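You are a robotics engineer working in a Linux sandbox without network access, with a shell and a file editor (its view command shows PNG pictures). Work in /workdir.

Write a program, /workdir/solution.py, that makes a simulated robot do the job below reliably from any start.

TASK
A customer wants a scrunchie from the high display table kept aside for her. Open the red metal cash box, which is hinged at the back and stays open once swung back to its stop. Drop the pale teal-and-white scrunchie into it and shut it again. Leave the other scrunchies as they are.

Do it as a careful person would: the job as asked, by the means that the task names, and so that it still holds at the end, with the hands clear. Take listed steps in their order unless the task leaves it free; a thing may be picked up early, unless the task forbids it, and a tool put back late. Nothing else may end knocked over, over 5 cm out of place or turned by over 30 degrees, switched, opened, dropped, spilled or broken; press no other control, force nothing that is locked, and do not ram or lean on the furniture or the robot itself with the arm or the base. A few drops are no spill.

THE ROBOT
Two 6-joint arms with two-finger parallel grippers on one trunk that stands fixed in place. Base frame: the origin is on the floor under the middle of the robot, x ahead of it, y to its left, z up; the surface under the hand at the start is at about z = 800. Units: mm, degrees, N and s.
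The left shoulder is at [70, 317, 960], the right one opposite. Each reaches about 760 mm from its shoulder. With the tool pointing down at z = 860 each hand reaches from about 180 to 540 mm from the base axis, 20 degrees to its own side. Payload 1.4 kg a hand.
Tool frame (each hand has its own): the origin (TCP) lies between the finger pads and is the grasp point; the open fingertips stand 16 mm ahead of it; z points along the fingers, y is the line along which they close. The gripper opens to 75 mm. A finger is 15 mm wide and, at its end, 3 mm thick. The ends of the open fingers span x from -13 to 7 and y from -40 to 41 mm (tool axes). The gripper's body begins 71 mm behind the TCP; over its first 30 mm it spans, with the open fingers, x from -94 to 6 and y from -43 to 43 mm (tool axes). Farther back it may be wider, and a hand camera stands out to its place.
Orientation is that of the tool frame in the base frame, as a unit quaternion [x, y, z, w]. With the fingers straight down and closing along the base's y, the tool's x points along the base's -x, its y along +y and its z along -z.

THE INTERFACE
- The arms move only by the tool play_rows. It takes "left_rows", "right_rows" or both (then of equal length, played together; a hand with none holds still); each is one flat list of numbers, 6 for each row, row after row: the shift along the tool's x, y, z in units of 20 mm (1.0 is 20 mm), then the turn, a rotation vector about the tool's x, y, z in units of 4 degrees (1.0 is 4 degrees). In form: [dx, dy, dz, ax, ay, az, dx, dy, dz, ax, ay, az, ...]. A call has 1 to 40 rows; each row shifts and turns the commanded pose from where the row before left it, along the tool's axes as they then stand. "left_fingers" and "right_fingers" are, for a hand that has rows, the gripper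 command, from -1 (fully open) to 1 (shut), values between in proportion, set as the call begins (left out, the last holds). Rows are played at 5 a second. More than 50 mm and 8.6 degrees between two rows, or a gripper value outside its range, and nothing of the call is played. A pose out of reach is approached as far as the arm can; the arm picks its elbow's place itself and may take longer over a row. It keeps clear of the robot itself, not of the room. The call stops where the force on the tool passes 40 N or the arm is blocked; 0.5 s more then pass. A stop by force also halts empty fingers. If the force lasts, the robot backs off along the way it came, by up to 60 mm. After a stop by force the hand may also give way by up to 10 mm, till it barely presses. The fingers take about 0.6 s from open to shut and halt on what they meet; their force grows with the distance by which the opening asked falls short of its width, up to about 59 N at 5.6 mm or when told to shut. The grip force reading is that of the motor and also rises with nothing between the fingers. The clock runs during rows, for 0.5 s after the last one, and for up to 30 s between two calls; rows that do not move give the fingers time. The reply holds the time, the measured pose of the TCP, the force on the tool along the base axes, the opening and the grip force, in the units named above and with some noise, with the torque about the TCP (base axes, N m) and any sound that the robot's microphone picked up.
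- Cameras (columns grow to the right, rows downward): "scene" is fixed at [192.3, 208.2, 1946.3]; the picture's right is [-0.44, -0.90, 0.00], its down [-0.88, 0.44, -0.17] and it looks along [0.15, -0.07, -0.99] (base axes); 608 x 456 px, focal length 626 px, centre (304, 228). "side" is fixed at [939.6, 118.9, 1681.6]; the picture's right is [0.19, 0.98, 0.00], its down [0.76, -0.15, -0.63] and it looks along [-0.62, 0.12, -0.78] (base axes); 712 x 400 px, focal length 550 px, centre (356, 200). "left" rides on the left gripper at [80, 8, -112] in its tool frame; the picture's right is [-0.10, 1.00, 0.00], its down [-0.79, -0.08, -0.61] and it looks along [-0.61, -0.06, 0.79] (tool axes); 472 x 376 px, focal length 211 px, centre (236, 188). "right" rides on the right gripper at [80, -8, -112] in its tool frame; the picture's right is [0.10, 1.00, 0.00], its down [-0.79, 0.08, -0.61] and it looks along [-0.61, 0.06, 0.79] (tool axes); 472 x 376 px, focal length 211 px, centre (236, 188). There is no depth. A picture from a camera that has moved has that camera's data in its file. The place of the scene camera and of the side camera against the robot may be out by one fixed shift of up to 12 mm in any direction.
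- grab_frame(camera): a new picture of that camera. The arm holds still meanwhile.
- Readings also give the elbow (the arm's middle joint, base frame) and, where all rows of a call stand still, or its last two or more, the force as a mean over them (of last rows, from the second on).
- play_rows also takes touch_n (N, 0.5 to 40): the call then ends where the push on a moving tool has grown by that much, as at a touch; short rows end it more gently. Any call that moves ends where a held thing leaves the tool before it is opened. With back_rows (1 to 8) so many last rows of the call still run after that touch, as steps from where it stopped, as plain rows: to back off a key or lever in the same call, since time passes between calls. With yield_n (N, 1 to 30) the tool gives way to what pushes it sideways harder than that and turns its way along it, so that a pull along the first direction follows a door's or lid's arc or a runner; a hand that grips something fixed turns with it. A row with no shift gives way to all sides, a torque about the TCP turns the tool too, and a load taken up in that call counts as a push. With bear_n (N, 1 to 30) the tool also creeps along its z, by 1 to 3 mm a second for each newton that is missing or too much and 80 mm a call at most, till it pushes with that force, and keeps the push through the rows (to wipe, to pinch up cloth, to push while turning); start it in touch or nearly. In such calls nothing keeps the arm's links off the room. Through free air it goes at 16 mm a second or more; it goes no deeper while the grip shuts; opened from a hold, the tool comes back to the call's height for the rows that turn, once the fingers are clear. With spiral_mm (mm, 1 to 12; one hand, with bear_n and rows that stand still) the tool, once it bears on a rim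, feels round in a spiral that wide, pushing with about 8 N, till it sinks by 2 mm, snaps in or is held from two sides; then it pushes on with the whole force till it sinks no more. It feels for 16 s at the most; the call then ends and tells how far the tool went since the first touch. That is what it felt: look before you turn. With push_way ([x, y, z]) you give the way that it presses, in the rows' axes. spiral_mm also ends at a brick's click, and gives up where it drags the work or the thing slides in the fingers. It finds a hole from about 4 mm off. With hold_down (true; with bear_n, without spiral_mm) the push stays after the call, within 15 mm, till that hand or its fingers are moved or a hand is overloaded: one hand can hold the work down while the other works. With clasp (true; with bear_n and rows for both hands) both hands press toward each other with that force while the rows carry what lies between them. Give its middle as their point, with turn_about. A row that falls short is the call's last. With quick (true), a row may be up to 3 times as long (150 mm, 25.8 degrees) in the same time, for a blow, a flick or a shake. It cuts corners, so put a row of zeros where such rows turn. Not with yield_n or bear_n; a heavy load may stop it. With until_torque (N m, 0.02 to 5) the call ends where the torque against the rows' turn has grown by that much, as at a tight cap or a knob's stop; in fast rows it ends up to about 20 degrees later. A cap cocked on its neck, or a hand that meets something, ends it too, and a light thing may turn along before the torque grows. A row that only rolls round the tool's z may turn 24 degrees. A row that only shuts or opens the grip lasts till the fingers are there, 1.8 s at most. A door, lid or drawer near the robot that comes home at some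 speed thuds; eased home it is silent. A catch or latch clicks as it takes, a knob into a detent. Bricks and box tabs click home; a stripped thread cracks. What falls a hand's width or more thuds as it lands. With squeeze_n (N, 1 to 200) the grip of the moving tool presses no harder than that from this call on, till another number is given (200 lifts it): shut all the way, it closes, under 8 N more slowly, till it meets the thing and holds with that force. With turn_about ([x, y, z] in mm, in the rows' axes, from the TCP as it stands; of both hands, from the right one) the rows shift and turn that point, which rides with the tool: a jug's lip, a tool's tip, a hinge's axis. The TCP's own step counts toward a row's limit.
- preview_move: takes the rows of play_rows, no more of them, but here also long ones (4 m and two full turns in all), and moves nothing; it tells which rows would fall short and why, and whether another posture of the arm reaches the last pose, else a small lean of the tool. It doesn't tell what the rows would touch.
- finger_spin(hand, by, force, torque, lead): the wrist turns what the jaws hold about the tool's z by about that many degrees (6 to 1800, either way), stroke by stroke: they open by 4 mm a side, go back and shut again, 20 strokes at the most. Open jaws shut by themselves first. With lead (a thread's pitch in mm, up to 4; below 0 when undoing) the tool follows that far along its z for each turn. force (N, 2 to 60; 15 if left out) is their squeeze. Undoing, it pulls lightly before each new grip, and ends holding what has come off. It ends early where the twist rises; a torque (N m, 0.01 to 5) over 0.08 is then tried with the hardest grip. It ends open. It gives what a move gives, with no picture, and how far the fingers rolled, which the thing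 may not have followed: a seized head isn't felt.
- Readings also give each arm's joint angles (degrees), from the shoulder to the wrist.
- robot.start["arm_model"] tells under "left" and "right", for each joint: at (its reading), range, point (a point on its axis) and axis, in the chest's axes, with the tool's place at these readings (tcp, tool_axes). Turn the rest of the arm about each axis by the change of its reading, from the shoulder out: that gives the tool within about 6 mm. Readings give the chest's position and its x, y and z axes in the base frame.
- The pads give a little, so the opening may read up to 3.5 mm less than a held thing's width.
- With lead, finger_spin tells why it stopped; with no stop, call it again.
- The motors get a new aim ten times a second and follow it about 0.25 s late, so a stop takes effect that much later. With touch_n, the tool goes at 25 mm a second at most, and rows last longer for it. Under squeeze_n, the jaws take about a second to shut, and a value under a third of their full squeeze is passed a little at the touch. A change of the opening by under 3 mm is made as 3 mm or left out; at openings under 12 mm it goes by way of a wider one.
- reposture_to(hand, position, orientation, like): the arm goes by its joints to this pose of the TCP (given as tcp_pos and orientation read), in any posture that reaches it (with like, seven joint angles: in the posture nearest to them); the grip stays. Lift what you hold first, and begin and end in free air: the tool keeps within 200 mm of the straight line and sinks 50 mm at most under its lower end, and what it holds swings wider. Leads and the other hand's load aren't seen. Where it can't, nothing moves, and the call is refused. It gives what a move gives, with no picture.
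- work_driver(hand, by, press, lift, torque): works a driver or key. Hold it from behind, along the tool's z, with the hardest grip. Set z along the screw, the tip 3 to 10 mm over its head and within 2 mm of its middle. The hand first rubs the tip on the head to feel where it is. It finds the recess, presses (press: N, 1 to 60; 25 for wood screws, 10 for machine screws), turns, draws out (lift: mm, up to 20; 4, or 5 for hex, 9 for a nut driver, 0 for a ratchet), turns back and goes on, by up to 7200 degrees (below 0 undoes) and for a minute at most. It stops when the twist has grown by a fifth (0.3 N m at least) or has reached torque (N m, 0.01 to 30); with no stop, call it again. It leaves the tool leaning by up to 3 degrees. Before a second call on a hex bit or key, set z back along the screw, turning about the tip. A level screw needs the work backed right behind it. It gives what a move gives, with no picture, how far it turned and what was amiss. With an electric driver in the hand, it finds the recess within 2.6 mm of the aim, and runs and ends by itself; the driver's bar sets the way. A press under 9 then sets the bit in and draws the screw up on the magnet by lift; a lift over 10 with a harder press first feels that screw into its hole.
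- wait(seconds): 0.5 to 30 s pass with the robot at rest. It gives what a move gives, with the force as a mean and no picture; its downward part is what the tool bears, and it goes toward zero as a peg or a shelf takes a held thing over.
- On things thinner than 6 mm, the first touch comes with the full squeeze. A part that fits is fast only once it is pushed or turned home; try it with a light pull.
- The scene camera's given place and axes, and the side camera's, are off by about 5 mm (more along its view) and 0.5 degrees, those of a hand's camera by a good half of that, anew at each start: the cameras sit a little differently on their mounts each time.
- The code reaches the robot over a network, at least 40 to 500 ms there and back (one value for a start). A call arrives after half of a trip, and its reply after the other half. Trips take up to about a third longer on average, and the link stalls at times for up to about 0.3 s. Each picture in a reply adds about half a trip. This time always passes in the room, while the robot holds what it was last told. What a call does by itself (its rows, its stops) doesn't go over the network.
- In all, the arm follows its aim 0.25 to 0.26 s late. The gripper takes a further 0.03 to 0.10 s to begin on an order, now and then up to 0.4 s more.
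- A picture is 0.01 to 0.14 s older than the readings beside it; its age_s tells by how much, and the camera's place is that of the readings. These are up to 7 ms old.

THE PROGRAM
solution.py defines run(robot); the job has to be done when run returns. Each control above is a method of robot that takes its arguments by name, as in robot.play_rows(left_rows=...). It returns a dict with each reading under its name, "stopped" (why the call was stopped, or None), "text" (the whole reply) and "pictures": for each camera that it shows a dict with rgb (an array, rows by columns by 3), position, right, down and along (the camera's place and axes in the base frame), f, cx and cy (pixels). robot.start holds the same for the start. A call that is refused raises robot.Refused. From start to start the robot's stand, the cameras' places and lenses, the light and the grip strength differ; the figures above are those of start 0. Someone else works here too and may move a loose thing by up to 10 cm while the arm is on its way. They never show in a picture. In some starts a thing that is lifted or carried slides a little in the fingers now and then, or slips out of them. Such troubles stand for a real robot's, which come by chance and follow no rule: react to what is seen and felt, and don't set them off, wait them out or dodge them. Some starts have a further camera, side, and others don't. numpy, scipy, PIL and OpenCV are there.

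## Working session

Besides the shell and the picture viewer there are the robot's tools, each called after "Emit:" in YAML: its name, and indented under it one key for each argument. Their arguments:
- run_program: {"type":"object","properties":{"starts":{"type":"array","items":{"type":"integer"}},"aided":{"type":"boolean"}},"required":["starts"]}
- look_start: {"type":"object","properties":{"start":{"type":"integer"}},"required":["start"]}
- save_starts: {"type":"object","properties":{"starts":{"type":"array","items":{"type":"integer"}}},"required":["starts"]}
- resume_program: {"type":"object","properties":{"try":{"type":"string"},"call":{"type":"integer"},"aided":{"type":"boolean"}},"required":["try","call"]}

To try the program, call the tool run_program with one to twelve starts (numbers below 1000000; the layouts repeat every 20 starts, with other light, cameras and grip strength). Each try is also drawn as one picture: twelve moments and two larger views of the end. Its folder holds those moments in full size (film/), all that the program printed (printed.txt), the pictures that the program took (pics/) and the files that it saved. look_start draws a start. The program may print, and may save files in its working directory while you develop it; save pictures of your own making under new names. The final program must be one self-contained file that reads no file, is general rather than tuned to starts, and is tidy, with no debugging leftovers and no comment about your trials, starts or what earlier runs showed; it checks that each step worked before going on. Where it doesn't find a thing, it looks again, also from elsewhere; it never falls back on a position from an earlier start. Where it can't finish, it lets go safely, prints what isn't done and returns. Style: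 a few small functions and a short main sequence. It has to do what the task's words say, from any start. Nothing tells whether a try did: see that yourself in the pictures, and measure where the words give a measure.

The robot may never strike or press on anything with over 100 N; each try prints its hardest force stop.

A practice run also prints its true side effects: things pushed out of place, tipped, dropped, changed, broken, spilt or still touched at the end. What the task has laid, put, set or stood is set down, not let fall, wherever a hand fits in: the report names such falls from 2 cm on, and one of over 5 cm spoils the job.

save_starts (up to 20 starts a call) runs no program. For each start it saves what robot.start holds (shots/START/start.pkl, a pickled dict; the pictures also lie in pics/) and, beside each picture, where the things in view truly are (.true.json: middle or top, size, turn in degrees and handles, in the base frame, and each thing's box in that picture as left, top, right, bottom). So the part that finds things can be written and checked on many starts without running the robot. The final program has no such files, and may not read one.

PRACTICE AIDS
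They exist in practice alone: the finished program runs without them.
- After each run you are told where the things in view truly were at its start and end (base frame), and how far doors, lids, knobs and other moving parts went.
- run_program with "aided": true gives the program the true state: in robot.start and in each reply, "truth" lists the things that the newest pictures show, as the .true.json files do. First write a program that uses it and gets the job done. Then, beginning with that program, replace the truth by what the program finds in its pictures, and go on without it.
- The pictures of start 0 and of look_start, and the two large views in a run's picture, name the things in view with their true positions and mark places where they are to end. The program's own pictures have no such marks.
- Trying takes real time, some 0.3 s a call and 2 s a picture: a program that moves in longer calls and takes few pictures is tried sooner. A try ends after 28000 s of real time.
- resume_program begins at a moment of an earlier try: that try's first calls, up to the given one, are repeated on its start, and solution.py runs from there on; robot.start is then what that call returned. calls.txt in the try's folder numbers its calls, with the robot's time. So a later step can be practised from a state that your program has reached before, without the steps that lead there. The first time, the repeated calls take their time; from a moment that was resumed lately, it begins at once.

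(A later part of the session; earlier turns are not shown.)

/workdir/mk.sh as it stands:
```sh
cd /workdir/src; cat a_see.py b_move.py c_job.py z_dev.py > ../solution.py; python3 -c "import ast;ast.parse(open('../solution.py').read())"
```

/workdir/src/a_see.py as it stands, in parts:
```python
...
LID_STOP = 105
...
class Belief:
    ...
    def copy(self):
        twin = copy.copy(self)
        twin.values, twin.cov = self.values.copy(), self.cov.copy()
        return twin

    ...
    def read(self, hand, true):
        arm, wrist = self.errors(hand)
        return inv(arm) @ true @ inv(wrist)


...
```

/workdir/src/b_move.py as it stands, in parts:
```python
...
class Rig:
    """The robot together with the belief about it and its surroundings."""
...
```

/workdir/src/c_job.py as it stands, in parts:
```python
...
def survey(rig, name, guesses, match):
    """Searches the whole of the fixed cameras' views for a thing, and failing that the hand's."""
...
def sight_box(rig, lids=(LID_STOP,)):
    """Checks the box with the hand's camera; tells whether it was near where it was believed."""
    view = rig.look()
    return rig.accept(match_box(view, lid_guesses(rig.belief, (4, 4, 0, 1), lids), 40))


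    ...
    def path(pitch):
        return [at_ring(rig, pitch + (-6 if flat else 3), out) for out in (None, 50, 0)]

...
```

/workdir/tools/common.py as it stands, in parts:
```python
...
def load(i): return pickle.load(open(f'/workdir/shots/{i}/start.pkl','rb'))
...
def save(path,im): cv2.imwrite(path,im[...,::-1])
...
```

View /workdir/runs/076_start74/film.png

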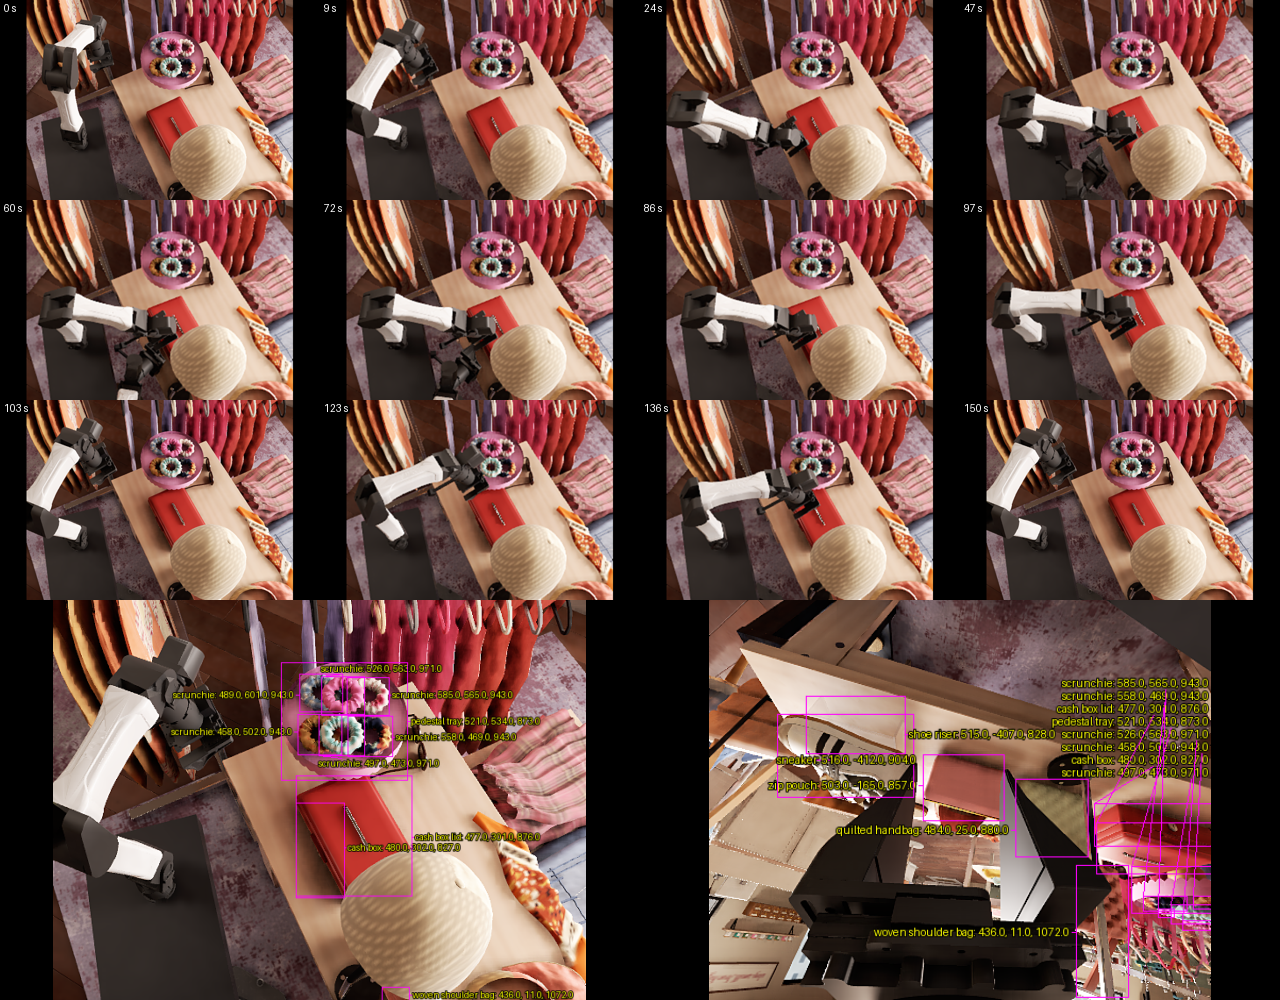

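```bash
cd /workdir; cat runs/076_start74/calls.txt | tr '\n' '|'; python3 - <<'E'
from PIL import Image, ImageDraw
import glob,os
fs=[f for f in sorted(glob.glob('runs/076_start74/pics/*.png'))]
print([os.path.basename(f)[:-4] for f in fs])
fs=[f for f in fs if ('left' in f or 'right' in f) and '000_' not in f][1:21]
o=Image.new('RGB',(5*312,4*249))
for k,f in enumerate(fs):
    i=Image.open(f).convert('RGB').resize((312,249)); ImageDraw.Draw(i).text((4,4),os.path.basename(f),fill=(0,255,0)); o.paste(i,((k%5)*312,(k//5)*249))
o.save('view/m74.png')
E
```

```text
1 2.5 s play_rows|2 3.3 s play_rows|3 3.5 s grab_frame|4 7.9 s grab_frame|5 8.6 s grab_frame|6 12.4 s play_rows|7 12.6 s grab_frame|8 17.2 s play_rows|9 17.3 s grab_frame|10 20.7 s play_rows|11 20.9 s grab_frame|12 24.1 s play_rows|13 24.2 s grab_frame|14 26.9 s play_rows|15 28.6 s play_rows|16 30.2 s play_rows|17 31.3 s play_rows|18 32.4 s play_rows|19 33.4 s play_rows|20 35.5 s play_rows|21 36.3 s play_rows|22 38.6 s play_rows|23 38.8 s grab_frame|24 47.2 s play_rows|25 47.4 s grab_frame|26 48.8 s preview_move|27 52.2 s play_rows|28 52.4 s grab_frame|29 56.4 s play_rows|30 56.6 s grab_frame|31 59.7 s play_rows|32 61.6 s play_rows|33 63.8 s play_rows|34 64.0 s grab_frame|35 66.5 s play_rows|36 66.6 s grab_frame|37 69.6 s play_rows|38 70.4 s play_rows|39 72.1 s play_rows|40 80.8 s play_rows|41 81.8 s play_rows|42 82.7 s reposture_to|43 82.9 s grab_frame|44 85.0 s play_rows|45 86.3 s play_rows|46 89.1 s play_rows|47 90.2 s play_rows|48 92.3 s play_rows|49 94.2 s play_rows|50 96.3 s play_rows|51 97.2 s reposture_to|52 97.3 s grab_frame|53 100.8 s play_rows|54 103.2 s play_rows|55 103.4 s grab_frame|56 107.3 s grab_frame|57 110.3 s play_rows|58 110.5 s grab_frame|59 113.9 s play_rows|60 116.0 s play_rows|61 116.1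 s grab_frame|62 120.2 s grab_frame|63 123.0 s play_rows|64 123.2 s grab_frame|65 126.6 s play_rows|66 128.7 s play_rows|67 128.8 s grab_frame|68 132.7 s grab_frame|69 135.9 s play_rows|70 136.1 s grab_frame|71 139.7 s play_rows|72 142.2 s play_rows|73 142.3 s grab_frame|74 146.4 s grab_frame|75 148.8 s play_rows|76 149.7 s play_rows|['000_left', '000_right', '000_scene', '000_side', '003_scene', '004_side', '005_right', '008_left', '011_left', '013_left', '016_left', '028_left', '031_right', '035_right', '037_right', '042_left', '045_left', '054_left', '065_left', '070_scene', '071_side', '074_left', '077_scene', '078_side', '081_left', '084_scene', '085_side', '088_left', '091_scene', '092_side']
```

View /workdir/view/m74.png

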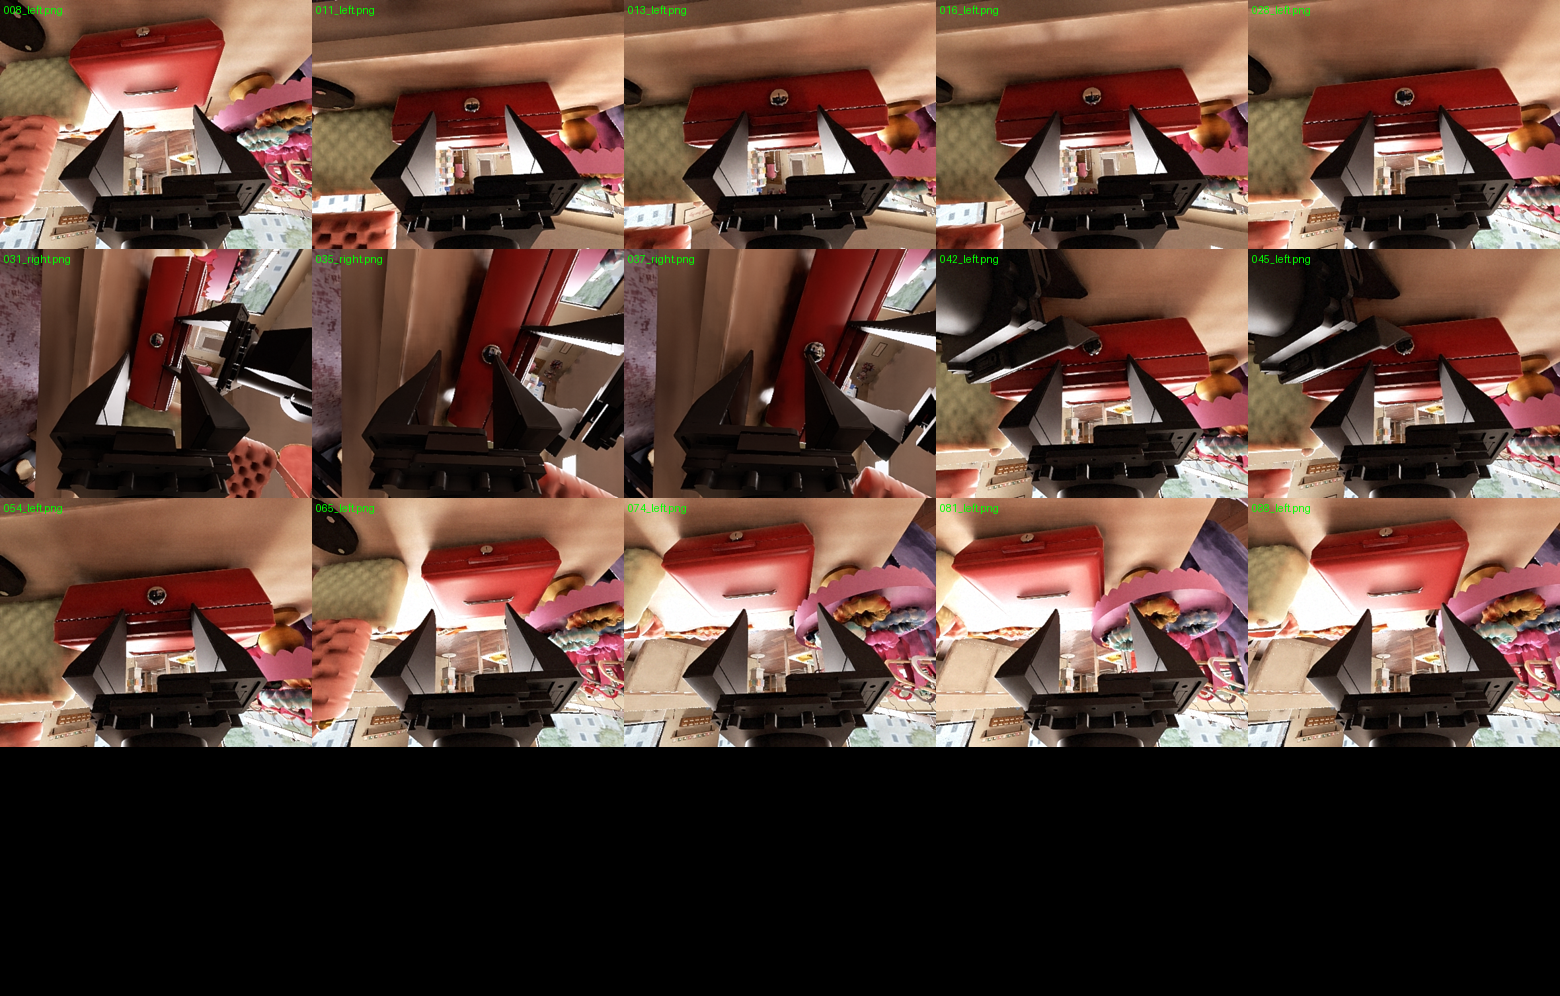

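```bash
cd /workdir; sh mk.sh
```

```text
(no output)
```

Emit:
run_program:
  starts: [74]
  aided: true

```text
start 74: the program ran to its end; ended at 301 s after 180 calls; force stops 0; side effects: none; picture: runs/077_start74/film.png
truly, at the start (base frame, mm): scrunchie middle [497.0, 473.0, 971.0], turned -10.0 degrees; cash box middle [457.0, 243.0, 826.0], turned -79.0 degrees; shoe riser middle [515.0, -407.0, 828.0], turned 100.0 degrees; sneaker middle [516.0, -412.0, 904.0], turned 94.0 degrees; zip pouch middle [503.0, -165.0, 857.0], turned 100.0 degrees; scrunchie middle [458.0, 502.0, 943.0], turned -110.0 degrees; scrunchie middle [489.0, 601.0, 943.0], turned -160.0 degrees; sweater on a hanger middle [156.0, 942.0, 941.0], turned 86.0 degrees; sweater on a hanger middle [111.0, 945.0, 941.0], turned 86.0 degrees; quilted handbag middle [484.0, 25.0, 880.0], turned 100.0 degrees; visor middle [689.0, -121.0, 836.0], turned 96.0 degrees; sweater on a hanger middle [65.0, 949.0, 941.0], turned 86.0 degrees; woven shoulder bag middle [436.0, 11.0, 1072.0], turned 100.0 degrees; pedestal tray middle [521.0, 534.0, 873.0], turned 100.0 degrees; scrunchie middle [526.0, 563.0, 971.0], turned -60.0 degrees; sweater on a hanger middle [20.0, 952.0, 941.0], turned 86.0 degrees
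truly, at the end (base frame, mm): scrunchie middle [439.0, 305.0, 817.0], turned -7.0 degrees; cash box middle [441.0, 248.0, 827.0], turned -78.0 degrees; scrunchie middle [457.0, 503.0, 943.0], turned -110.0 degrees; scrunchie middle [489.0, 601.0, 943.0], turned -160.0 degrees; scrunchie middle [526.0, 563.0, 971.0], turned -60.0 degrees; woven shoulder bag middle [436.0, 11.0, 1072.0], turned 100.0 degrees; pedestal tray middle [521.0, 534.0, 873.0], turned 100.0 degrees; zip pouch middle [503.0, -165.0, 857.0], turned 100.0 degrees; scrunchie middle [558.0, 469.0, 943.0], turned 99.0 degrees; cash box lid middle [439.0, 248.0, 876.0], turned to -0.0 degrees (shut 0.0, open 105.0); sneaker middle [516.0, -412.0, 904.0], turned 94.0 degrees; shoe riser middle [515.0, -407.0, 828.0], turned 100.0 degrees; scrunchie middle [585.0, 565.0, 943.0], turned 150.0 degrees; quilted handbag middle [484.0, 25.0, 880.0], turned 100.0 degrees
truly, parts that move: cash box lid turns from 0 (shut) to 105 (open) degrees: -0 at the start, -0 to 105 on the way, -0 at the end
Done.
```

```bash
cd /workdir; grep -vE 'fall short|foot False' runs/077_start74/out.txt | sed -E 's/ +/ /g; s/\[ /[/g' | cut -c1-215 | head -75
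```

```text
 fit0 box scene 0.57 ['1.12+1.00', '0.70+0.91'] sh 0.54 tilt 0.0 lid 0.3/-0.0 err [-8.4 -0.5 2. 0.1]
 fit1 box side 0.63 ['1.50+0.43'] sh 0.87 tilt 0.0 lid 1.0/-0.0 err [-4.7 4.1 2.1 0.2]
 fit2 box left 0.70 ['1.47+0.97', '0.82+0.02'] sh 0.76 tilt 0.0 lid 0.5/-0.0 err [-1.3 2.1 -0.1 0.4]
TRY open_box
 fit3 box left 0.78 [0 0] sh 0.86 tilt 0.0 lid 0.6/-0.0 err [-0.9 2.8 -0.1 0.3]
 fit4 box left 0.80 [0 0] sh 0.95 tilt 0.0 lid 0.7/-0.0 err [-0.1 3.1 -0.2 0.5]
servo [2.9 -2.2 2.3] [0. 0. 0.]
 fit5 box left 0.78 [0 0] sh 1.00 tilt 0.0 lid 0.8/-0.0 err [-0.5 3.1 -0.3 0.7]
servo [0.5 -0.6 0.9] [2.1 -1. 1.5]
pinch 69.7 [-85.1 -0. 55.8]
tilt [7. 0.3 2. ] l [-89.4 3.1 79.9] F[-2.6 1.4 -7.5] w69.7 box [-0.8 1.2 12. ] 0.0 9 lid 0.1
 fit6 box right 0.62 [-36 8] sh 0.77 tilt 10.1 lid 0.0/0.1 err [-2.9 -1.5 -6.2 -0. ]
 fit7 box right 0.62 [-4 4] sh 0.72 tilt 10.1 lid 0.0/0.1 err [-0. -2. -6.8 -0.4]
servo [2.9 -3.2 -7.3] [0. 0. 0.]
 fit8 box right 0.63 [0 0] sh 0.74 tilt 10.1 lid 0.0/0.1 err [0.2 -2. -6.8 -0.4]
servo [3.2 0.5 -0.3] [1.4 -1.8 -5. ]
stem3 25 l [-93. 0.2 51.7] F[-0.3 0.7 -6.7] w69.7 h1p55 r [-75.9 3.8 22.9] F[-7.6 -0.1 6.2] w51.5 h23p14 box [-3.9 1.4 11.5] 0.0 9 lid 0.1
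pull 10 7.0 56 l [-97.1 -0.7 50.3] F[12.1 -2.6 -4.5] w69.7 h1p55 r [-75.6 3.5 22.9] F[-9.4 -0.3 5.7] w51.2 h23p14 box [-4.8 1.5 11.3] -1.0 9 lid 0.1
pull 16 8.3 75 l [-93.9 0.3 51.6] F[20.3 -2.3 -5.5] w69.7 h1p56 r [-70.1 4.2 24.9] F[-13.3 -0.6 5.7] w51.0 h23p14 box [-4.8 1.5 11.4] 0.0 9 lid 0.1
 ! 37 stopped in row 6 (right hand): the arm was blocked (hand on something outside); the commanded pose i
pull 22 9.6 0 l [-86.7 -0.8 52.1] F[23.9 -0.5 -7.6] w69.9 h1p54 r [-71.6 8.2 31. ] F[-16.9 0.9 6. ] w52.0 h25p13 box [-3.6 1.3 10.5] 0.0 8 lid 0.1
pull end l [-87. -0.8 51.9] F[2.1 -0.1 -4.3] w69.7 h1p55 r [-72.1 8.1 29.6] F[-2.2 -3.2 0.8] w52.0 h25p13 box [-3.6 1.3 10.5] 0.0 8 lid 0.1
restate right [8.8 -4.6 -4. ] [-1.9 -0.4 -0.9]
slide [6. 6.9] 8.9 l [-92.2 0. 52.3] F[1.8 -0.2 -3.3] w69.7 box [-7.1 2.1 9. ] -1.0 7 lid 0.1
slide [6.9 4.8] 6.5 l [-92.2 0. 52.3] F[-1.7 0.3 -7.3] w69.7 box [-8.4 2.3 9.8] -1.0 8 lid 0.1
slide [9. 3.1] 5.4 l [-92.2 0. 52.3] F[-1.8 -0.5 -7.2] w69.7 box [-9.8 3.4 11.4] -1.0 9 lid 0.1
slide [9.5 2.8] 4.6 l [-92.2 0. 52.3] F[-3.5 -1.2 -7.9] w69.7 box [-10.5 3.4 13.1] -1.0 11 lid 0.1
restate left [5.4 -0.8 0.5] [0.4 -1.3 -0.3]
 fit9 box left 0.52 ['1.26+0.96', '0.67+0.05'] sh 0.74 tilt 0.0 lid 0.8/-0.0 err [4.3 -1.1 -6.6 0.9]
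 fit10 box scene 0.62 ['1.29+1.00', '1.25+1.00'] sh 0.67 tilt 0.0 lid 0.2/-0.0 err [-7.5 4.1 1.4 0.4]
 fit11 box side 0.62 ['1.46+0.50'] sh 0.85 tilt 0.0 lid 0.9/-0.0 err [-3.9 4.8 1.7 0.3]
 fit12 box left 0.70 ['1.48+0.94', '0.83+0.03'] sh 0.78 tilt 0.0 lid 0.4/-0.0 err [-1.1 2.8 -0.2 0.5]
TRY open_box
 fit13 box left 0.76 [0 0] sh 0.95 tilt 0.0 lid 0.4/-0.0 err [-1. 2.9 -0.3 0.5]
 fit14 box left 0.81 [0 0] sh 0.86 tilt 0.0 lid 0.6/-0.0 err [0.6 3.8 -0.3 0.7]
servo [3.4 -3. 1.6] [0. 0. 0.]
 fit15 box left 0.78 [0 0] sh 0.86 tilt 0.0 lid 0.6/-0.0 err [-0.1 3.9 -0.4 0.8]
servo [0.9 -0.4 0.5] [2.5 -1.5 1. ]
pinch 69.7 [-85.6 -0.1 56.1]
tilt [25.6 0.1 3.4] l [-85.8 -2.7 78.1] F[-6.2 2.8 -4.5] w69.7 box [-20.6 4.5 10.9] -1.0 8 lid 0.1
tilt [8.7 2.6 2.4] l [-69.8 -8. 79.2] F[-8.1 2.9 -5.4] w69.7 box [-5.2 -0.2 11. ] -1.0 8 lid 0.1
 fit16 box right 0.56 [-40 4] sh 0.77 tilt 9.8 lid 0.0/0.1 err [-1.1 -1.2 -6.4 1.1]
 fit17 box right 0.62 [-4 4] sh 0.78 tilt 9.8 lid 0.0/0.1 err [1.1 -2. -7.2 0.5]
servo [3.8 -4.9 -7.1] [0. 0. 0.]
 fit18 box right 0.70 [0 0] sh 0.94 tilt 9.8 lid 0.0/0.1 err [1.1 -2.2 -7.2 0.4]
servo [-0.2 4. 0.5] [2.2 -2.8 -5. ]
stem3 25 l [-92.9 0.5 52.5] F[-3.8 1.7 -5.4] w69.7 h2p60 r [-74.5 3.6 25.6] F[-8.4 -1.3 5.6] w51.7 h22p14 box [-5.9 -0.3 10.1] -1.0 8 lid 0.1
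pull 10 7.0 55 l [-97.9 -0.3 52.3] F[13.2 -2.9 -4.3] w69.7 h1p61 r [-73.9 3.4 25.6] F[-9.5 -0.5 5.2] w51.2 h22p14 box [-6.1 -0.3 11.1] -1.0 9 lid 0.1
pull 16 8.3 74 l [-94.5 1. 52.5] F[21.3 -1.5 -6.5] w69.7 h2p61 r [-67.8 3.6 26.2] F[-11.6 1.5 4.4] w51.0 h23p14 box [-7.1 -0.1 10.9] -1.0 9 lid 0.1
pull 22 9.6 94 l [-93.9 -0.2 54.2] F[26.4 -0. -7.8] w69.7 h2p61 r [-64.2 2.4 26. ] F[-17.1 -0.3 5.8] w50.7 h23p13 box [-8.3 0. 11.7] 0.0 9 lid 0.1
pull 23 10.9 97 l [-92.3 -0.1 54.5] F[27.4 -0.4 -8.4] w69.7 h1p60 r [-62. 2.4 24.6] F[-19.8 -1.4 6.4] w50.7 h22p13 box [-7.8 -0.1 13.8] 0.0 10 lid 0.1
pull 23 12.2 97 l [-92.2 -0.2 53.5] F[26.4 0.3 -9.9] w69.7 h1p59 r [-61.5 2.5 23. ] F[-19.5 -1.5 6. ] w50.7 h22p12 box [-8.2 -0.1 14.6] 0.0 10 lid 0.1
pull 23 13.5 97 l [-92.1 -0.2 55.2] F[23.1 0.7 -10.4] w69.7 h1p58 r [-61.4 2.7 22.1] F[-20.4 -3.1 5. ] w50.7 h22p12 box [-8.7 -1.1 15.5] 0.0 11 lid 0.2
pull 23 13.8 97 l [-92.4 -0.4 53.5] F[24.9 0.1 -9.7] w69.7 h1p57 r [-60.8 2.9 19.8] F[-21.1 -2.8 4.7] w50.7 h22p11 box [-9.3 -0.1 17.4] 0.0 10 lid 0.2
pull 23 15.1 97 l [-92.8 0.6 56.1] F[22.7 0. -9.5] w69.7 h1p56 r [-60.3 3.4 18.8] F[-20.5 -3.2 4.4] w50.7 h22p10 box [-10.4 -0.1 21.2] 0.0 10 lid 0.2
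pull 23 15.4 97 l [-92.7 -0.1 56.4] F[22.7 1.3 -9.4] w69.7 h1p55 r [-58.6 3. 15.7] F[-20.8 -3.2 4.5] w50.7 h22p9 box [-12. -0.1 24.7] 0.0 10 lid 0.2
pull 23 15.7 97 l [-95.1 0.8 55.6] F[22.3 0.9 -8.6] w69.7 h1p54 r [-56.6 3.2 12.3] F[-20.8 -2.9 3.2] w50.7 h22p7 box [-14.6 0.9 31.1] 0.0 8 lid 0.2
pull 23 16.0 80 l [-132.6 3.2 54.5] F[13.6 -1.2 -1.1] w69.4 h1p58 r [-37.3 -13.2 15.1] F[-15.9 -1.5 3.6] w51.7 h18p5 box [-28.3 2.9 15.8] 0.0 18 lid 21.6
pull end l [-104.3 0.3 64.9] F[6.3 0.1 -2.1] w69.7 h1p52 r [-48.3 -3.1 13.4] F[-4.8 -1.4 -0.2] w52.0 h21p6 box [-19.4 6.7 -5.5] 4.0 0 lid 20.5
foot True 19.8
foot True 19.1
slide [26.7 4.2] 4.0 l [-80.7 -0. 113.3] F[4.8 -1.1 -1.3] w69.4 box [-29.4 6.1 1. ] 3.0 0 lid 19.1
slide [22.8 0.9] 1.7 l [-81. -0. 113.3] F[-6.6 0.7 -3.1] w69.4 box [-26.9 8.3 1. ] 2.0 0 lid 18.9
slide [10.2 -0.2] 1.7 l [-79.4 -0. 117.7] F[-7.1 0.3 -2.2] w69.7 box [-14.7 8.8 1. ] 1.0 0 lid 20.4
swing [78, 66, 58] l [116.7 1.2 222.9] F[-4.8 1.6 -1.9] w69.4 box [-14.8 7.8 1. ] 1.0 0 lid 100.8
 fit19 box left 0.61 ['1.28+0.00', '1.49+1.00'] sh 0.89 tilt 0.0 lid 105.3/105.0 err [6.2 -2.7 -7.2 -0.7]
TRY stow_scrunchie
 fit20 scr scene 0.61 [24 -72] miss 0 sh 0.00 [1.] lean [0. 0.]/1 err [-1.2 -0.6 -12.2]
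 fit21 scr side 0.59 [4 -4] miss 4 sh 0.00 [1.] lean [0. 0.]/1 err [-4. 0.9 -7.8]
 fit22 scr left 0.83 [-8 12] miss 7 sh 0.00 [1.] lean [0. 0.]/1 err [-0.4 -3.5 0.4]
 fit23 scr left 0.86 [-4 4] miss 4 sh 0.00 [1.] lean [0. 0.]/1 err [1. -4.9 1.7]
 fit24 scr left 0.85 0.95 0.97 0.95 0.95 0.95 0.95 0.96 sh 0.97 [-1.1] lean [-0.7 -1. ]/1 err [2.2 -6.1 0.2]
pitch 63
 fit25 scr left 0.90 0.97 sh 0.97 [-1.1] lean [-0.9 -1. ]/1 err [2.7 -6.2 -0.3]
servo [2.2 -0.5 -4.3] [0. 0. 0.]
```

```bash
cd /workdir; cat > /tmp/probe.py <<'E'
import numpy as np
def run(robot):
    s=robot.start
    print(s['text'][:900].replace('\n',' | '))
E
cp /tmp/probe.py solution.py; ls runs/076_start74 runs/076_start74/film; cat runs/076_start74/pics/054_left.json
```

```text
runs/076_start74:
calls.txt
film
film.png
pics
printed.txt
solution.py

runs/076_start74/film:
00_0s.png
01_9s.png
02_24s.png
03_47s.png
04_60s.png
05_72s.png
06_86s.png
07_97s.png
08_103s.png
09_123s.png
10_136s.png
11_150s.png
{"position": [246.1, 212.1, 960.3], "right": [-0.1144, 0.9924, 0.0469], "down": [0.4936, 0.0158, 0.8696], "along": [0.8621, 0.1226, -0.4915], "f": 210.9, "cx": 236.0, "cy": 188.0, "age_s": 0.037}
```

Emit:
resume_program:
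  try: "076_start74"
  call: 46

```text
start 74: the program ran to its end; ended at 89 s after 0 calls; force stops 0; side effects: float box lid is still touched; picture: runs/078_start74/film.png
truly, at the start (base frame, mm): scrunchie middle [497.0, 473.0, 971.0], turned -10.0 degrees; cash box middle [457.0, 243.0, 826.0], turned -79.0 degrees; shoe riser middle [515.0, -407.0, 828.0], turned 100.0 degrees; sneaker middle [516.0, -412.0, 904.0], turned 94.0 degrees; zip pouch middle [503.0, -165.0, 857.0], turned 100.0 degrees; scrunchie middle [458.0, 502.0, 943.0], turned -110.0 degrees; scrunchie middle [489.0, 601.0, 943.0], turned -160.0 degrees; sweater on a hanger middle [156.0, 942.0, 941.0], turned 86.0 degrees; sweater on a hanger middle [111.0, 945.0, 941.0], turned 86.0 degrees; quilted handbag middle [484.0, 25.0, 880.0], turned 100.0 degrees; visor middle [689.0, -121.0, 836.0], turned 96.0 degrees; sweater on a hanger middle [65.0, 949.0, 941.0], turned 86.0 degrees; woven shoulder bag middle [436.0, 11.0, 1072.0], turned 100.0 degrees; pedestal tray middle [521.0, 534.0, 873.0], turned 100.0 degrees; scrunchie middle [526.0, 563.0, 971.0], turned -60.0 degrees; sweater on a hanger middle [20.0, 952.0, 941.0], turned 86.0 degrees
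truly, at the end (base frame, mm): scrunchie middle [497.0, 473.0, 971.0], turned -10.0 degrees; cash box middle [432.0, 246.0, 827.0], turned -80.0 degrees; cash box lid middle [430.0, 245.0, 876.0], turned to 0.0 degrees (shut 0.0, open 105.0); quilted handbag middle [484.0, 25.0, 880.0], turned 100.0 degrees; woven shoulder bag middle [436.0, 11.0, 1072.0], turned 100.0 degrees; scrunchie middle [458.0, 502.0, 943.0], turned -110.0 degrees; scrunchie middle [558.0, 469.0, 943.0], turned 100.0 degrees; pedestal tray middle [521.0, 534.0, 873.0], turned 100.0 degrees; zip pouch middle [503.0, -165.0, 857.0], turned 100.0 degrees; sneaker middle [516.0, -412.0, 904.0], turned 94.0 degrees; shoe riser middle [515.0, -407.0, 828.0], turned 100.0 degrees; scrunchie middle [526.0, 563.0, 971.0], turned -60.0 degrees; scrunchie middle [489.0, 601.0, 943.0], turned -160.0 degrees; sunglasses middle [633.0, 490.0, 826.0], turned 82.0 degrees; scrunchie middle [585.0, 565.0, 943.0], turned 150.0 degrees
truly, parts that move: cash box lid turns from 0 (shut) to 105 (open) degrees: -0 at the start, -0 to 0.1 on the way, 0 at the end
time: 89.1 | left_tcp_pos: [336.5, 229.8, 862.3] | left_orientation: [-0.085, 0.95, 0.03, 0.298] | left_ft_force: [5.0, -1.2, -3.3] | left_moment: [-0.05, 0.22, 0.0] | left_width: 69.7 | left_finger_force: 52.1 | left_joint angles: [20.5, -8.3, 0.0, 144.1, 13.5, 107.3, 26.0] | left_elbow: [42.8, 306.1, 1221.0] | right_tcp_pos: [221.7, -261.6, 1051.8] | right_orientation: [-0.163, 0.976, -0.052, 0.136] | right_ft_force: [0.6, 2.4, 1.2] | right_moment: [-0.05, 0.03, -0.03] | right_width: 52.0 | right_finger_force: 0.0 | right_joint angles: [21.9, -23.6, 0.0, 106.0, 83.6, 99.1, 1.9] | right_elbow: [-19.8, -332.1, 1201.9] | left joints allow a turn about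 the tool's z of: [150.0, -90.0] | chest position: [0.2, 0.0, 960.1] | chest axes: [[1.0, 0.0, -0.0001], [0.0, 1.0, 0.0], [0.0001, 0.0, 1.0]] | stops so far: 1
```

```bash
cd /workdir; python3 - <<'E'
import pickle
L=pickle.load(open('runs/077_start74/log.pkl','rb'))
print(L[37]['text'][:1200]); print(L[37]['stopped'])
E
grep -l "was blocked" runs/*/out.txt | tr '\n' ' '
```

```text
time: 65.3
left_tcp_pos: [366.7, 228.5, 889.5]
left_orientation: [-0.094, 0.971, 0.028, 0.217]
left_ft_force: [1.5, -0.1, -4.2]
left_mean force: [22.02, 3.32, -11.48]
left_moment: [-0.02, -0.14, -0.02]
left_width: 69.9
left_finger_force: 51.8
left_joint angles: [16.0, 1.4, 0.0, 124.9, 31.1, 101.9, 24.8]
left_elbow: [86.1, 293.0, 1224.0]
right_tcp_pos: [373.3, 212.7, 809.1]
right_orientation: [0.382, 0.774, 0.437, 0.252]
right_ft_force: [-0.8, -1.7, 1.1]
right_mean force: [-15.6, -1.87, 8.73]
right_moment: [0.15, -0.01, 0.12]
right_width: 52.0
right_finger_force: 0.0
right_joint angles: [61.2, 51.4, 0.0, 101.8, -30.8, 113.6, 100.6]
right_elbow: [169.0, -101.9, 1124.8]
left joints allow a turn about the tool's z of: [50.0, -40.0]
right joints allow a turn about the tool's z of: [10.0, -70.0]
chest position: [0.3, 0.0, 960.1]
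chest axes: [[1.0, 0.0, -0.0002], [0.0, 1.0, 0.0], [0.0002, 0.0, 1.0]]
stops so far: 1
stopped in row 6 (right hand): the arm was blocked (hand on something outside); the commanded pose is now the measured one
stopped in row 6 (right hand): the arm was blocked (hand on something outside); the commanded pose is now the measured one
runs/026_start1/out.txt runs/027_start1/out.txt runs/032_start1/out.txt runs/042_start1/out.txt runs/044_start1/out.txt runs/045_start1/out.txt runs/077_start74/out.txt 
```

Emit:
resume_program:
  try: "076_start74"
  call: 49

```text
start 74: the program ran to its end; ended at 94 s after 0 calls; force stops 0; side effects: float box was pushed out of place; picture: runs/079_start74/film.png
truly, at the start (base frame, mm): scrunchie middle [497.0, 473.0, 971.0], turned -10.0 degrees; cash box middle [457.0, 243.0, 826.0], turned -79.0 degrees; shoe riser middle [515.0, -407.0, 828.0], turned 100.0 degrees; sneaker middle [516.0, -412.0, 904.0], turned 94.0 degrees; zip pouch middle [503.0, -165.0, 857.0], turned 100.0 degrees; scrunchie middle [458.0, 502.0, 943.0], turned -110.0 degrees; scrunchie middle [489.0, 601.0, 943.0], turned -160.0 degrees; sweater on a hanger middle [156.0, 942.0, 941.0], turned 86.0 degrees; sweater on a hanger middle [111.0, 945.0, 941.0], turned 86.0 degrees; quilted handbag middle [484.0, 25.0, 880.0], turned 100.0 degrees; visor middle [689.0, -121.0, 836.0], turned 96.0 degrees; sweater on a hanger middle [65.0, 949.0, 941.0], turned 86.0 degrees; woven shoulder bag middle [436.0, 11.0, 1072.0], turned 100.0 degrees; pedestal tray middle [521.0, 534.0, 873.0], turned 100.0 degrees; scrunchie middle [526.0, 563.0, 971.0], turned -60.0 degrees; sweater on a hanger middle [20.0, 952.0, 941.0], turned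 86.0 degrees
truly, at the end (base frame, mm): scrunchie middle [497.0, 473.0, 971.0], turned -10.0 degrees; cash box middle [431.0, 249.0, 827.0], turned -80.0 degrees; cash box lid middle [429.0, 248.0, 876.0], turned to 0.0 degrees (shut 0.0, open 105.0); quilted handbag middle [484.0, 25.0, 880.0], turned 100.0 degrees; woven shoulder bag middle [436.0, 11.0, 1072.0], turned 100.0 degrees; scrunchie middle [458.0, 502.0, 943.0], turned -110.0 degrees; zip pouch middle [503.0, -165.0, 857.0], turned 100.0 degrees; sneaker middle [516.0, -412.0, 904.0], turned 94.0 degrees; scrunchie middle [558.0, 469.0, 943.0], turned 100.0 degrees; shoe riser middle [515.0, -407.0, 828.0], turned 100.0 degrees; pedestal tray middle [521.0, 534.0, 873.0], turned 100.0 degrees; scrunchie middle [526.0, 563.0, 971.0], turned -60.0 degrees; scrunchie middle [489.0, 601.0, 943.0], turned -160.0 degrees
truly, parts that move: cash box lid turns from 0 (shut) to 105 (open) degrees: 0 at the start, 0 to 0 on the way, 0 at the end
time: 94.2 | left_tcp_pos: [271.7, 223.0, 882.9] | left_orientation: [-0.076, 0.959, 0.031, 0.27] | left_ft_force: [-0.1, -1.8, -1.5] | left_moment: [-0.01, -0.08, 0.06] | left_width: 74.9 | left_finger_force: 0.0 | left_joint angles: [28.2, -22.8, 0.0, 147.1, 30.3, 109.3, 32.9] | left_elbow: [-12.2, 339.1, 1203.0] | right_tcp_pos: [221.7, -261.6, 1051.7] | right_orientation: [-0.162, 0.976, -0.052, 0.135] | right_ft_force: [0.7, 2.2, 1.0] | right_moment: [-0.05, 0.03, -0.03] | right_width: 52.0 | right_finger_force: 0.0 | right_joint angles: [21.9, -23.6, 0.0, 106.0, 83.6, 99.1, 1.9] | right_elbow: [-19.8, -332.1, 1201.9] | left joints allow a turn about the tool's z of: [170.0, -90.0] | chest position: [0.1, 0.0, 960.1] | chest axes: [[1.0, 0.0, 0.0], [0.0, 1.0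, 0.0], [0.0, 0.0, 1.0]] | stops so far: 1
```

Emit:
resume_program:
  try: "076_start74"
  call: 50

```text
start 74: the program ran to its end; ended at 96 s after 0 calls; force stops 0; side effects: float box was pushed out of place; picture: runs/080_start74/film.png
truly, at the start (base frame, mm): scrunchie middle [497.0, 473.0, 971.0], turned -10.0 degrees; cash box middle [457.0, 243.0, 826.0], turned -79.0 degrees; shoe riser middle [515.0, -407.0, 828.0], turned 100.0 degrees; sneaker middle [516.0, -412.0, 904.0], turned 94.0 degrees; zip pouch middle [503.0, -165.0, 857.0], turned 100.0 degrees; scrunchie middle [458.0, 502.0, 943.0], turned -110.0 degrees; scrunchie middle [489.0, 601.0, 943.0], turned -160.0 degrees; sweater on a hanger middle [156.0, 942.0, 941.0], turned 86.0 degrees; sweater on a hanger middle [111.0, 945.0, 941.0], turned 86.0 degrees; quilted handbag middle [484.0, 25.0, 880.0], turned 100.0 degrees; visor middle [689.0, -121.0, 836.0], turned 96.0 degrees; sweater on a hanger middle [65.0, 949.0, 941.0], turned 86.0 degrees; woven shoulder bag middle [436.0, 11.0, 1072.0], turned 100.0 degrees; pedestal tray middle [521.0, 534.0, 873.0], turned 100.0 degrees; scrunchie middle [526.0, 563.0, 971.0], turned -60.0 degrees; sweater on a hanger middle [20.0, 952.0, 941.0], turned 86.0 degrees
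truly, at the end (base frame, mm): scrunchie middle [497.0, 473.0, 971.0], turned -10.0 degrees; cash box middle [480.0, 302.0, 827.0], turned -80.0 degrees; cash box lid middle [477.0, 301.0, 876.0], turned to -0.0 degrees (shut 0.0, open 105.0); woven shoulder bag middle [436.0, 11.0, 1072.0], turned 100.0 degrees; scrunchie middle [458.0, 502.0, 943.0], turned -110.0 degrees; quilted handbag middle [484.0, 25.0, 880.0], turned 100.0 degrees; scrunchie middle [558.0, 469.0, 943.0], turned 100.0 degrees; pedestal tray middle [521.0, 534.0, 873.0], turned 100.0 degrees; zip pouch middle [503.0, -165.0, 857.0], turned 100.0 degrees; scrunchie middle [526.0, 563.0, 971.0], turned -60.0 degrees; trucker cap middle [485.0, 47.0, 1292.0], turned 110.0 degrees; sneaker middle [516.0, -412.0, 904.0], turned 94.0 degrees; scrunchie middle [489.0, 601.0, 943.0], turned -160.0 degrees; shoe riser middle [515.0, -407.0, 828.0], turned 100.0 degrees; scrunchie middle [585.0, 565.0, 943.0], turned 150.0 degrees; sunglasses middle [633.0, 490.0, 826.0], turned 82.0 degrees
truly, parts that move: cash box lid turns from 0 (shut) to 105 (open) degrees: 0 at the start, 0 to 0 on the way, -0 at the end
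time: 96.3 | left_tcp_pos: [353.7, 247.8, 1002.1] | left_orientation: [-0.091, 0.981, 0.023, 0.172] | left_ft_force: [-3.1, -0.8, -2.5] | left_moment: [0.03, -0.03, 0.05] | left_width: 74.9 | left_finger_force: 0.0 | left_joint angles: [11.6, -2.2, 0.0, 101.4, 62.4, 98.1, 20.9] | left_elbow: [69.8, 298.1, 1224.0] | right_tcp_pos: [221.6, -261.7, 1051.7] | right_orientation: [-0.162, 0.976, -0.052, 0.135] | right_ft_force: [0.6, 2.2, 0.9] | right_moment: [-0.05, 0.03, -0.03] | right_width: 52.0 | right_finger_force: 0.0 | right_joint angles: [21.9, -23.7, 0.0, 106.0, 83.6, 99.1, 1.9] | right_elbow: [-19.8, -332.1, 1201.9] | left joints allow a turn about the tool's z of: [150.0, -100.0] | chest position: [0.1, 0.0, 960.1] | chest axes: [[1.0, 0.0, 0.0], [0.0, 1.0, 0.0], [0.0, 0.0, 1.0]] | stops so far: 1
```

```bash
cd /workdir; cat > tools/r74.py <<'E'
import pickle,json,numpy as np,sys,os
from PIL import Image
os.chdir('/workdir/view')
S={}; exec(''.join(open(f'/workdir/src/{n}.py').read() for n in ('a_see','b_move','c_job','z_dev')),S); globals().update({k:v for k,v in S.items() if not k.startswith('__')})
L=pickle.load(open('/workdir/runs/077_start74/log.pkl','rb'))
D='/workdir/runs/076_start74/pics/'
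def pic(n):
    p=json.load(open(D+n+'.json')); p['rgb']=np.array(Image.open(D+n+'.png').convert('RGB')); return p
class R:
    start=L[0]
    def grab_frame(s,camera): 
        n=Q.pop(0); assert camera in n,(camera,n); return {'text':'','pictures':{camera:pic(n)}}
rig=Rig(R()); S['step_aside']=lambda r:None
TRUTH['cash box']={'centre':[480,302,827],'yaw':-80}
Q=['070_scene','071_side','074_left','077_scene','078_side','081_left','084_scene','085_side','088_left']
for k in range(3):
    survey(rig,'box',box_guesses,match_box); print(sight_box(rig,(0,LID_STOP)))
print('\n'.join(OUT))
ims=[Image.open(f'fit{n:03d}.jpg') for n in range(len(FITS))]
o=Image.new('RGB',(3*520,3*410))
for k,i in enumerate(ims[:9]):
    i=i.copy(); i.thumbnail((520,410)); o.paste(i,((k%3)*520,(k//3)*410))
o.save('m74b.png')
E
python3 tools/r74.py
```

```text
True
True
True
  fit0 box scene 0.66 ['1.09+0.86', '1.01+0.86'] sh 0.43 tilt -0.0 lid 0.3/None err [-19.7  42.5   2.4  -0.2]
  fit1 box side 0.74 ['1.40+0.36'] sh 0.65 tilt 0.0 lid 0.7/None err [-11.5  21.6   2.1  -0.1]
  fit2 box left 0.60 ['1.21+0.91', '0.81+0.12'] sh 0.61 tilt 0.0 lid 0.4/None err [-2.9  2.9 -0.1  0.5]
  fit3 box scene 0.66 ['1.08+0.87', '1.04+0.86'] sh 0.42 tilt 0.0 lid 0.3/None err [-3.8  6.7  0.1  0.1]
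  fit4 box side 0.75 ['1.40+0.40'] sh 0.65 tilt 0.0 lid 0.6/None err [-3.8  6.7 -0.1  0.1]
  fit5 box left 0.58 ['1.17+0.92', '0.81+0.09'] sh 0.59 tilt 0.0 lid 0.3/None err [-2.6  2.9 -0.1  0.3]
  fit6 box scene 0.66 ['1.07+0.87', '1.04+0.86'] sh 0.41 tilt 0.0 lid 0.3/None err [-2.9  5.7 -0.   0. ]
  fit7 box side 0.74 ['1.40+0.41'] sh 0.65 tilt 0.0 lid 0.6/None err [-3.   5.4 -0.1  0.1]
  fit8 box left 0.66 ['1.35+0.90', '0.85+0.08'] sh 0.69 tilt 0.0 lid 0.2/None err [-2.9  4.8 -0.2  0.3]
```

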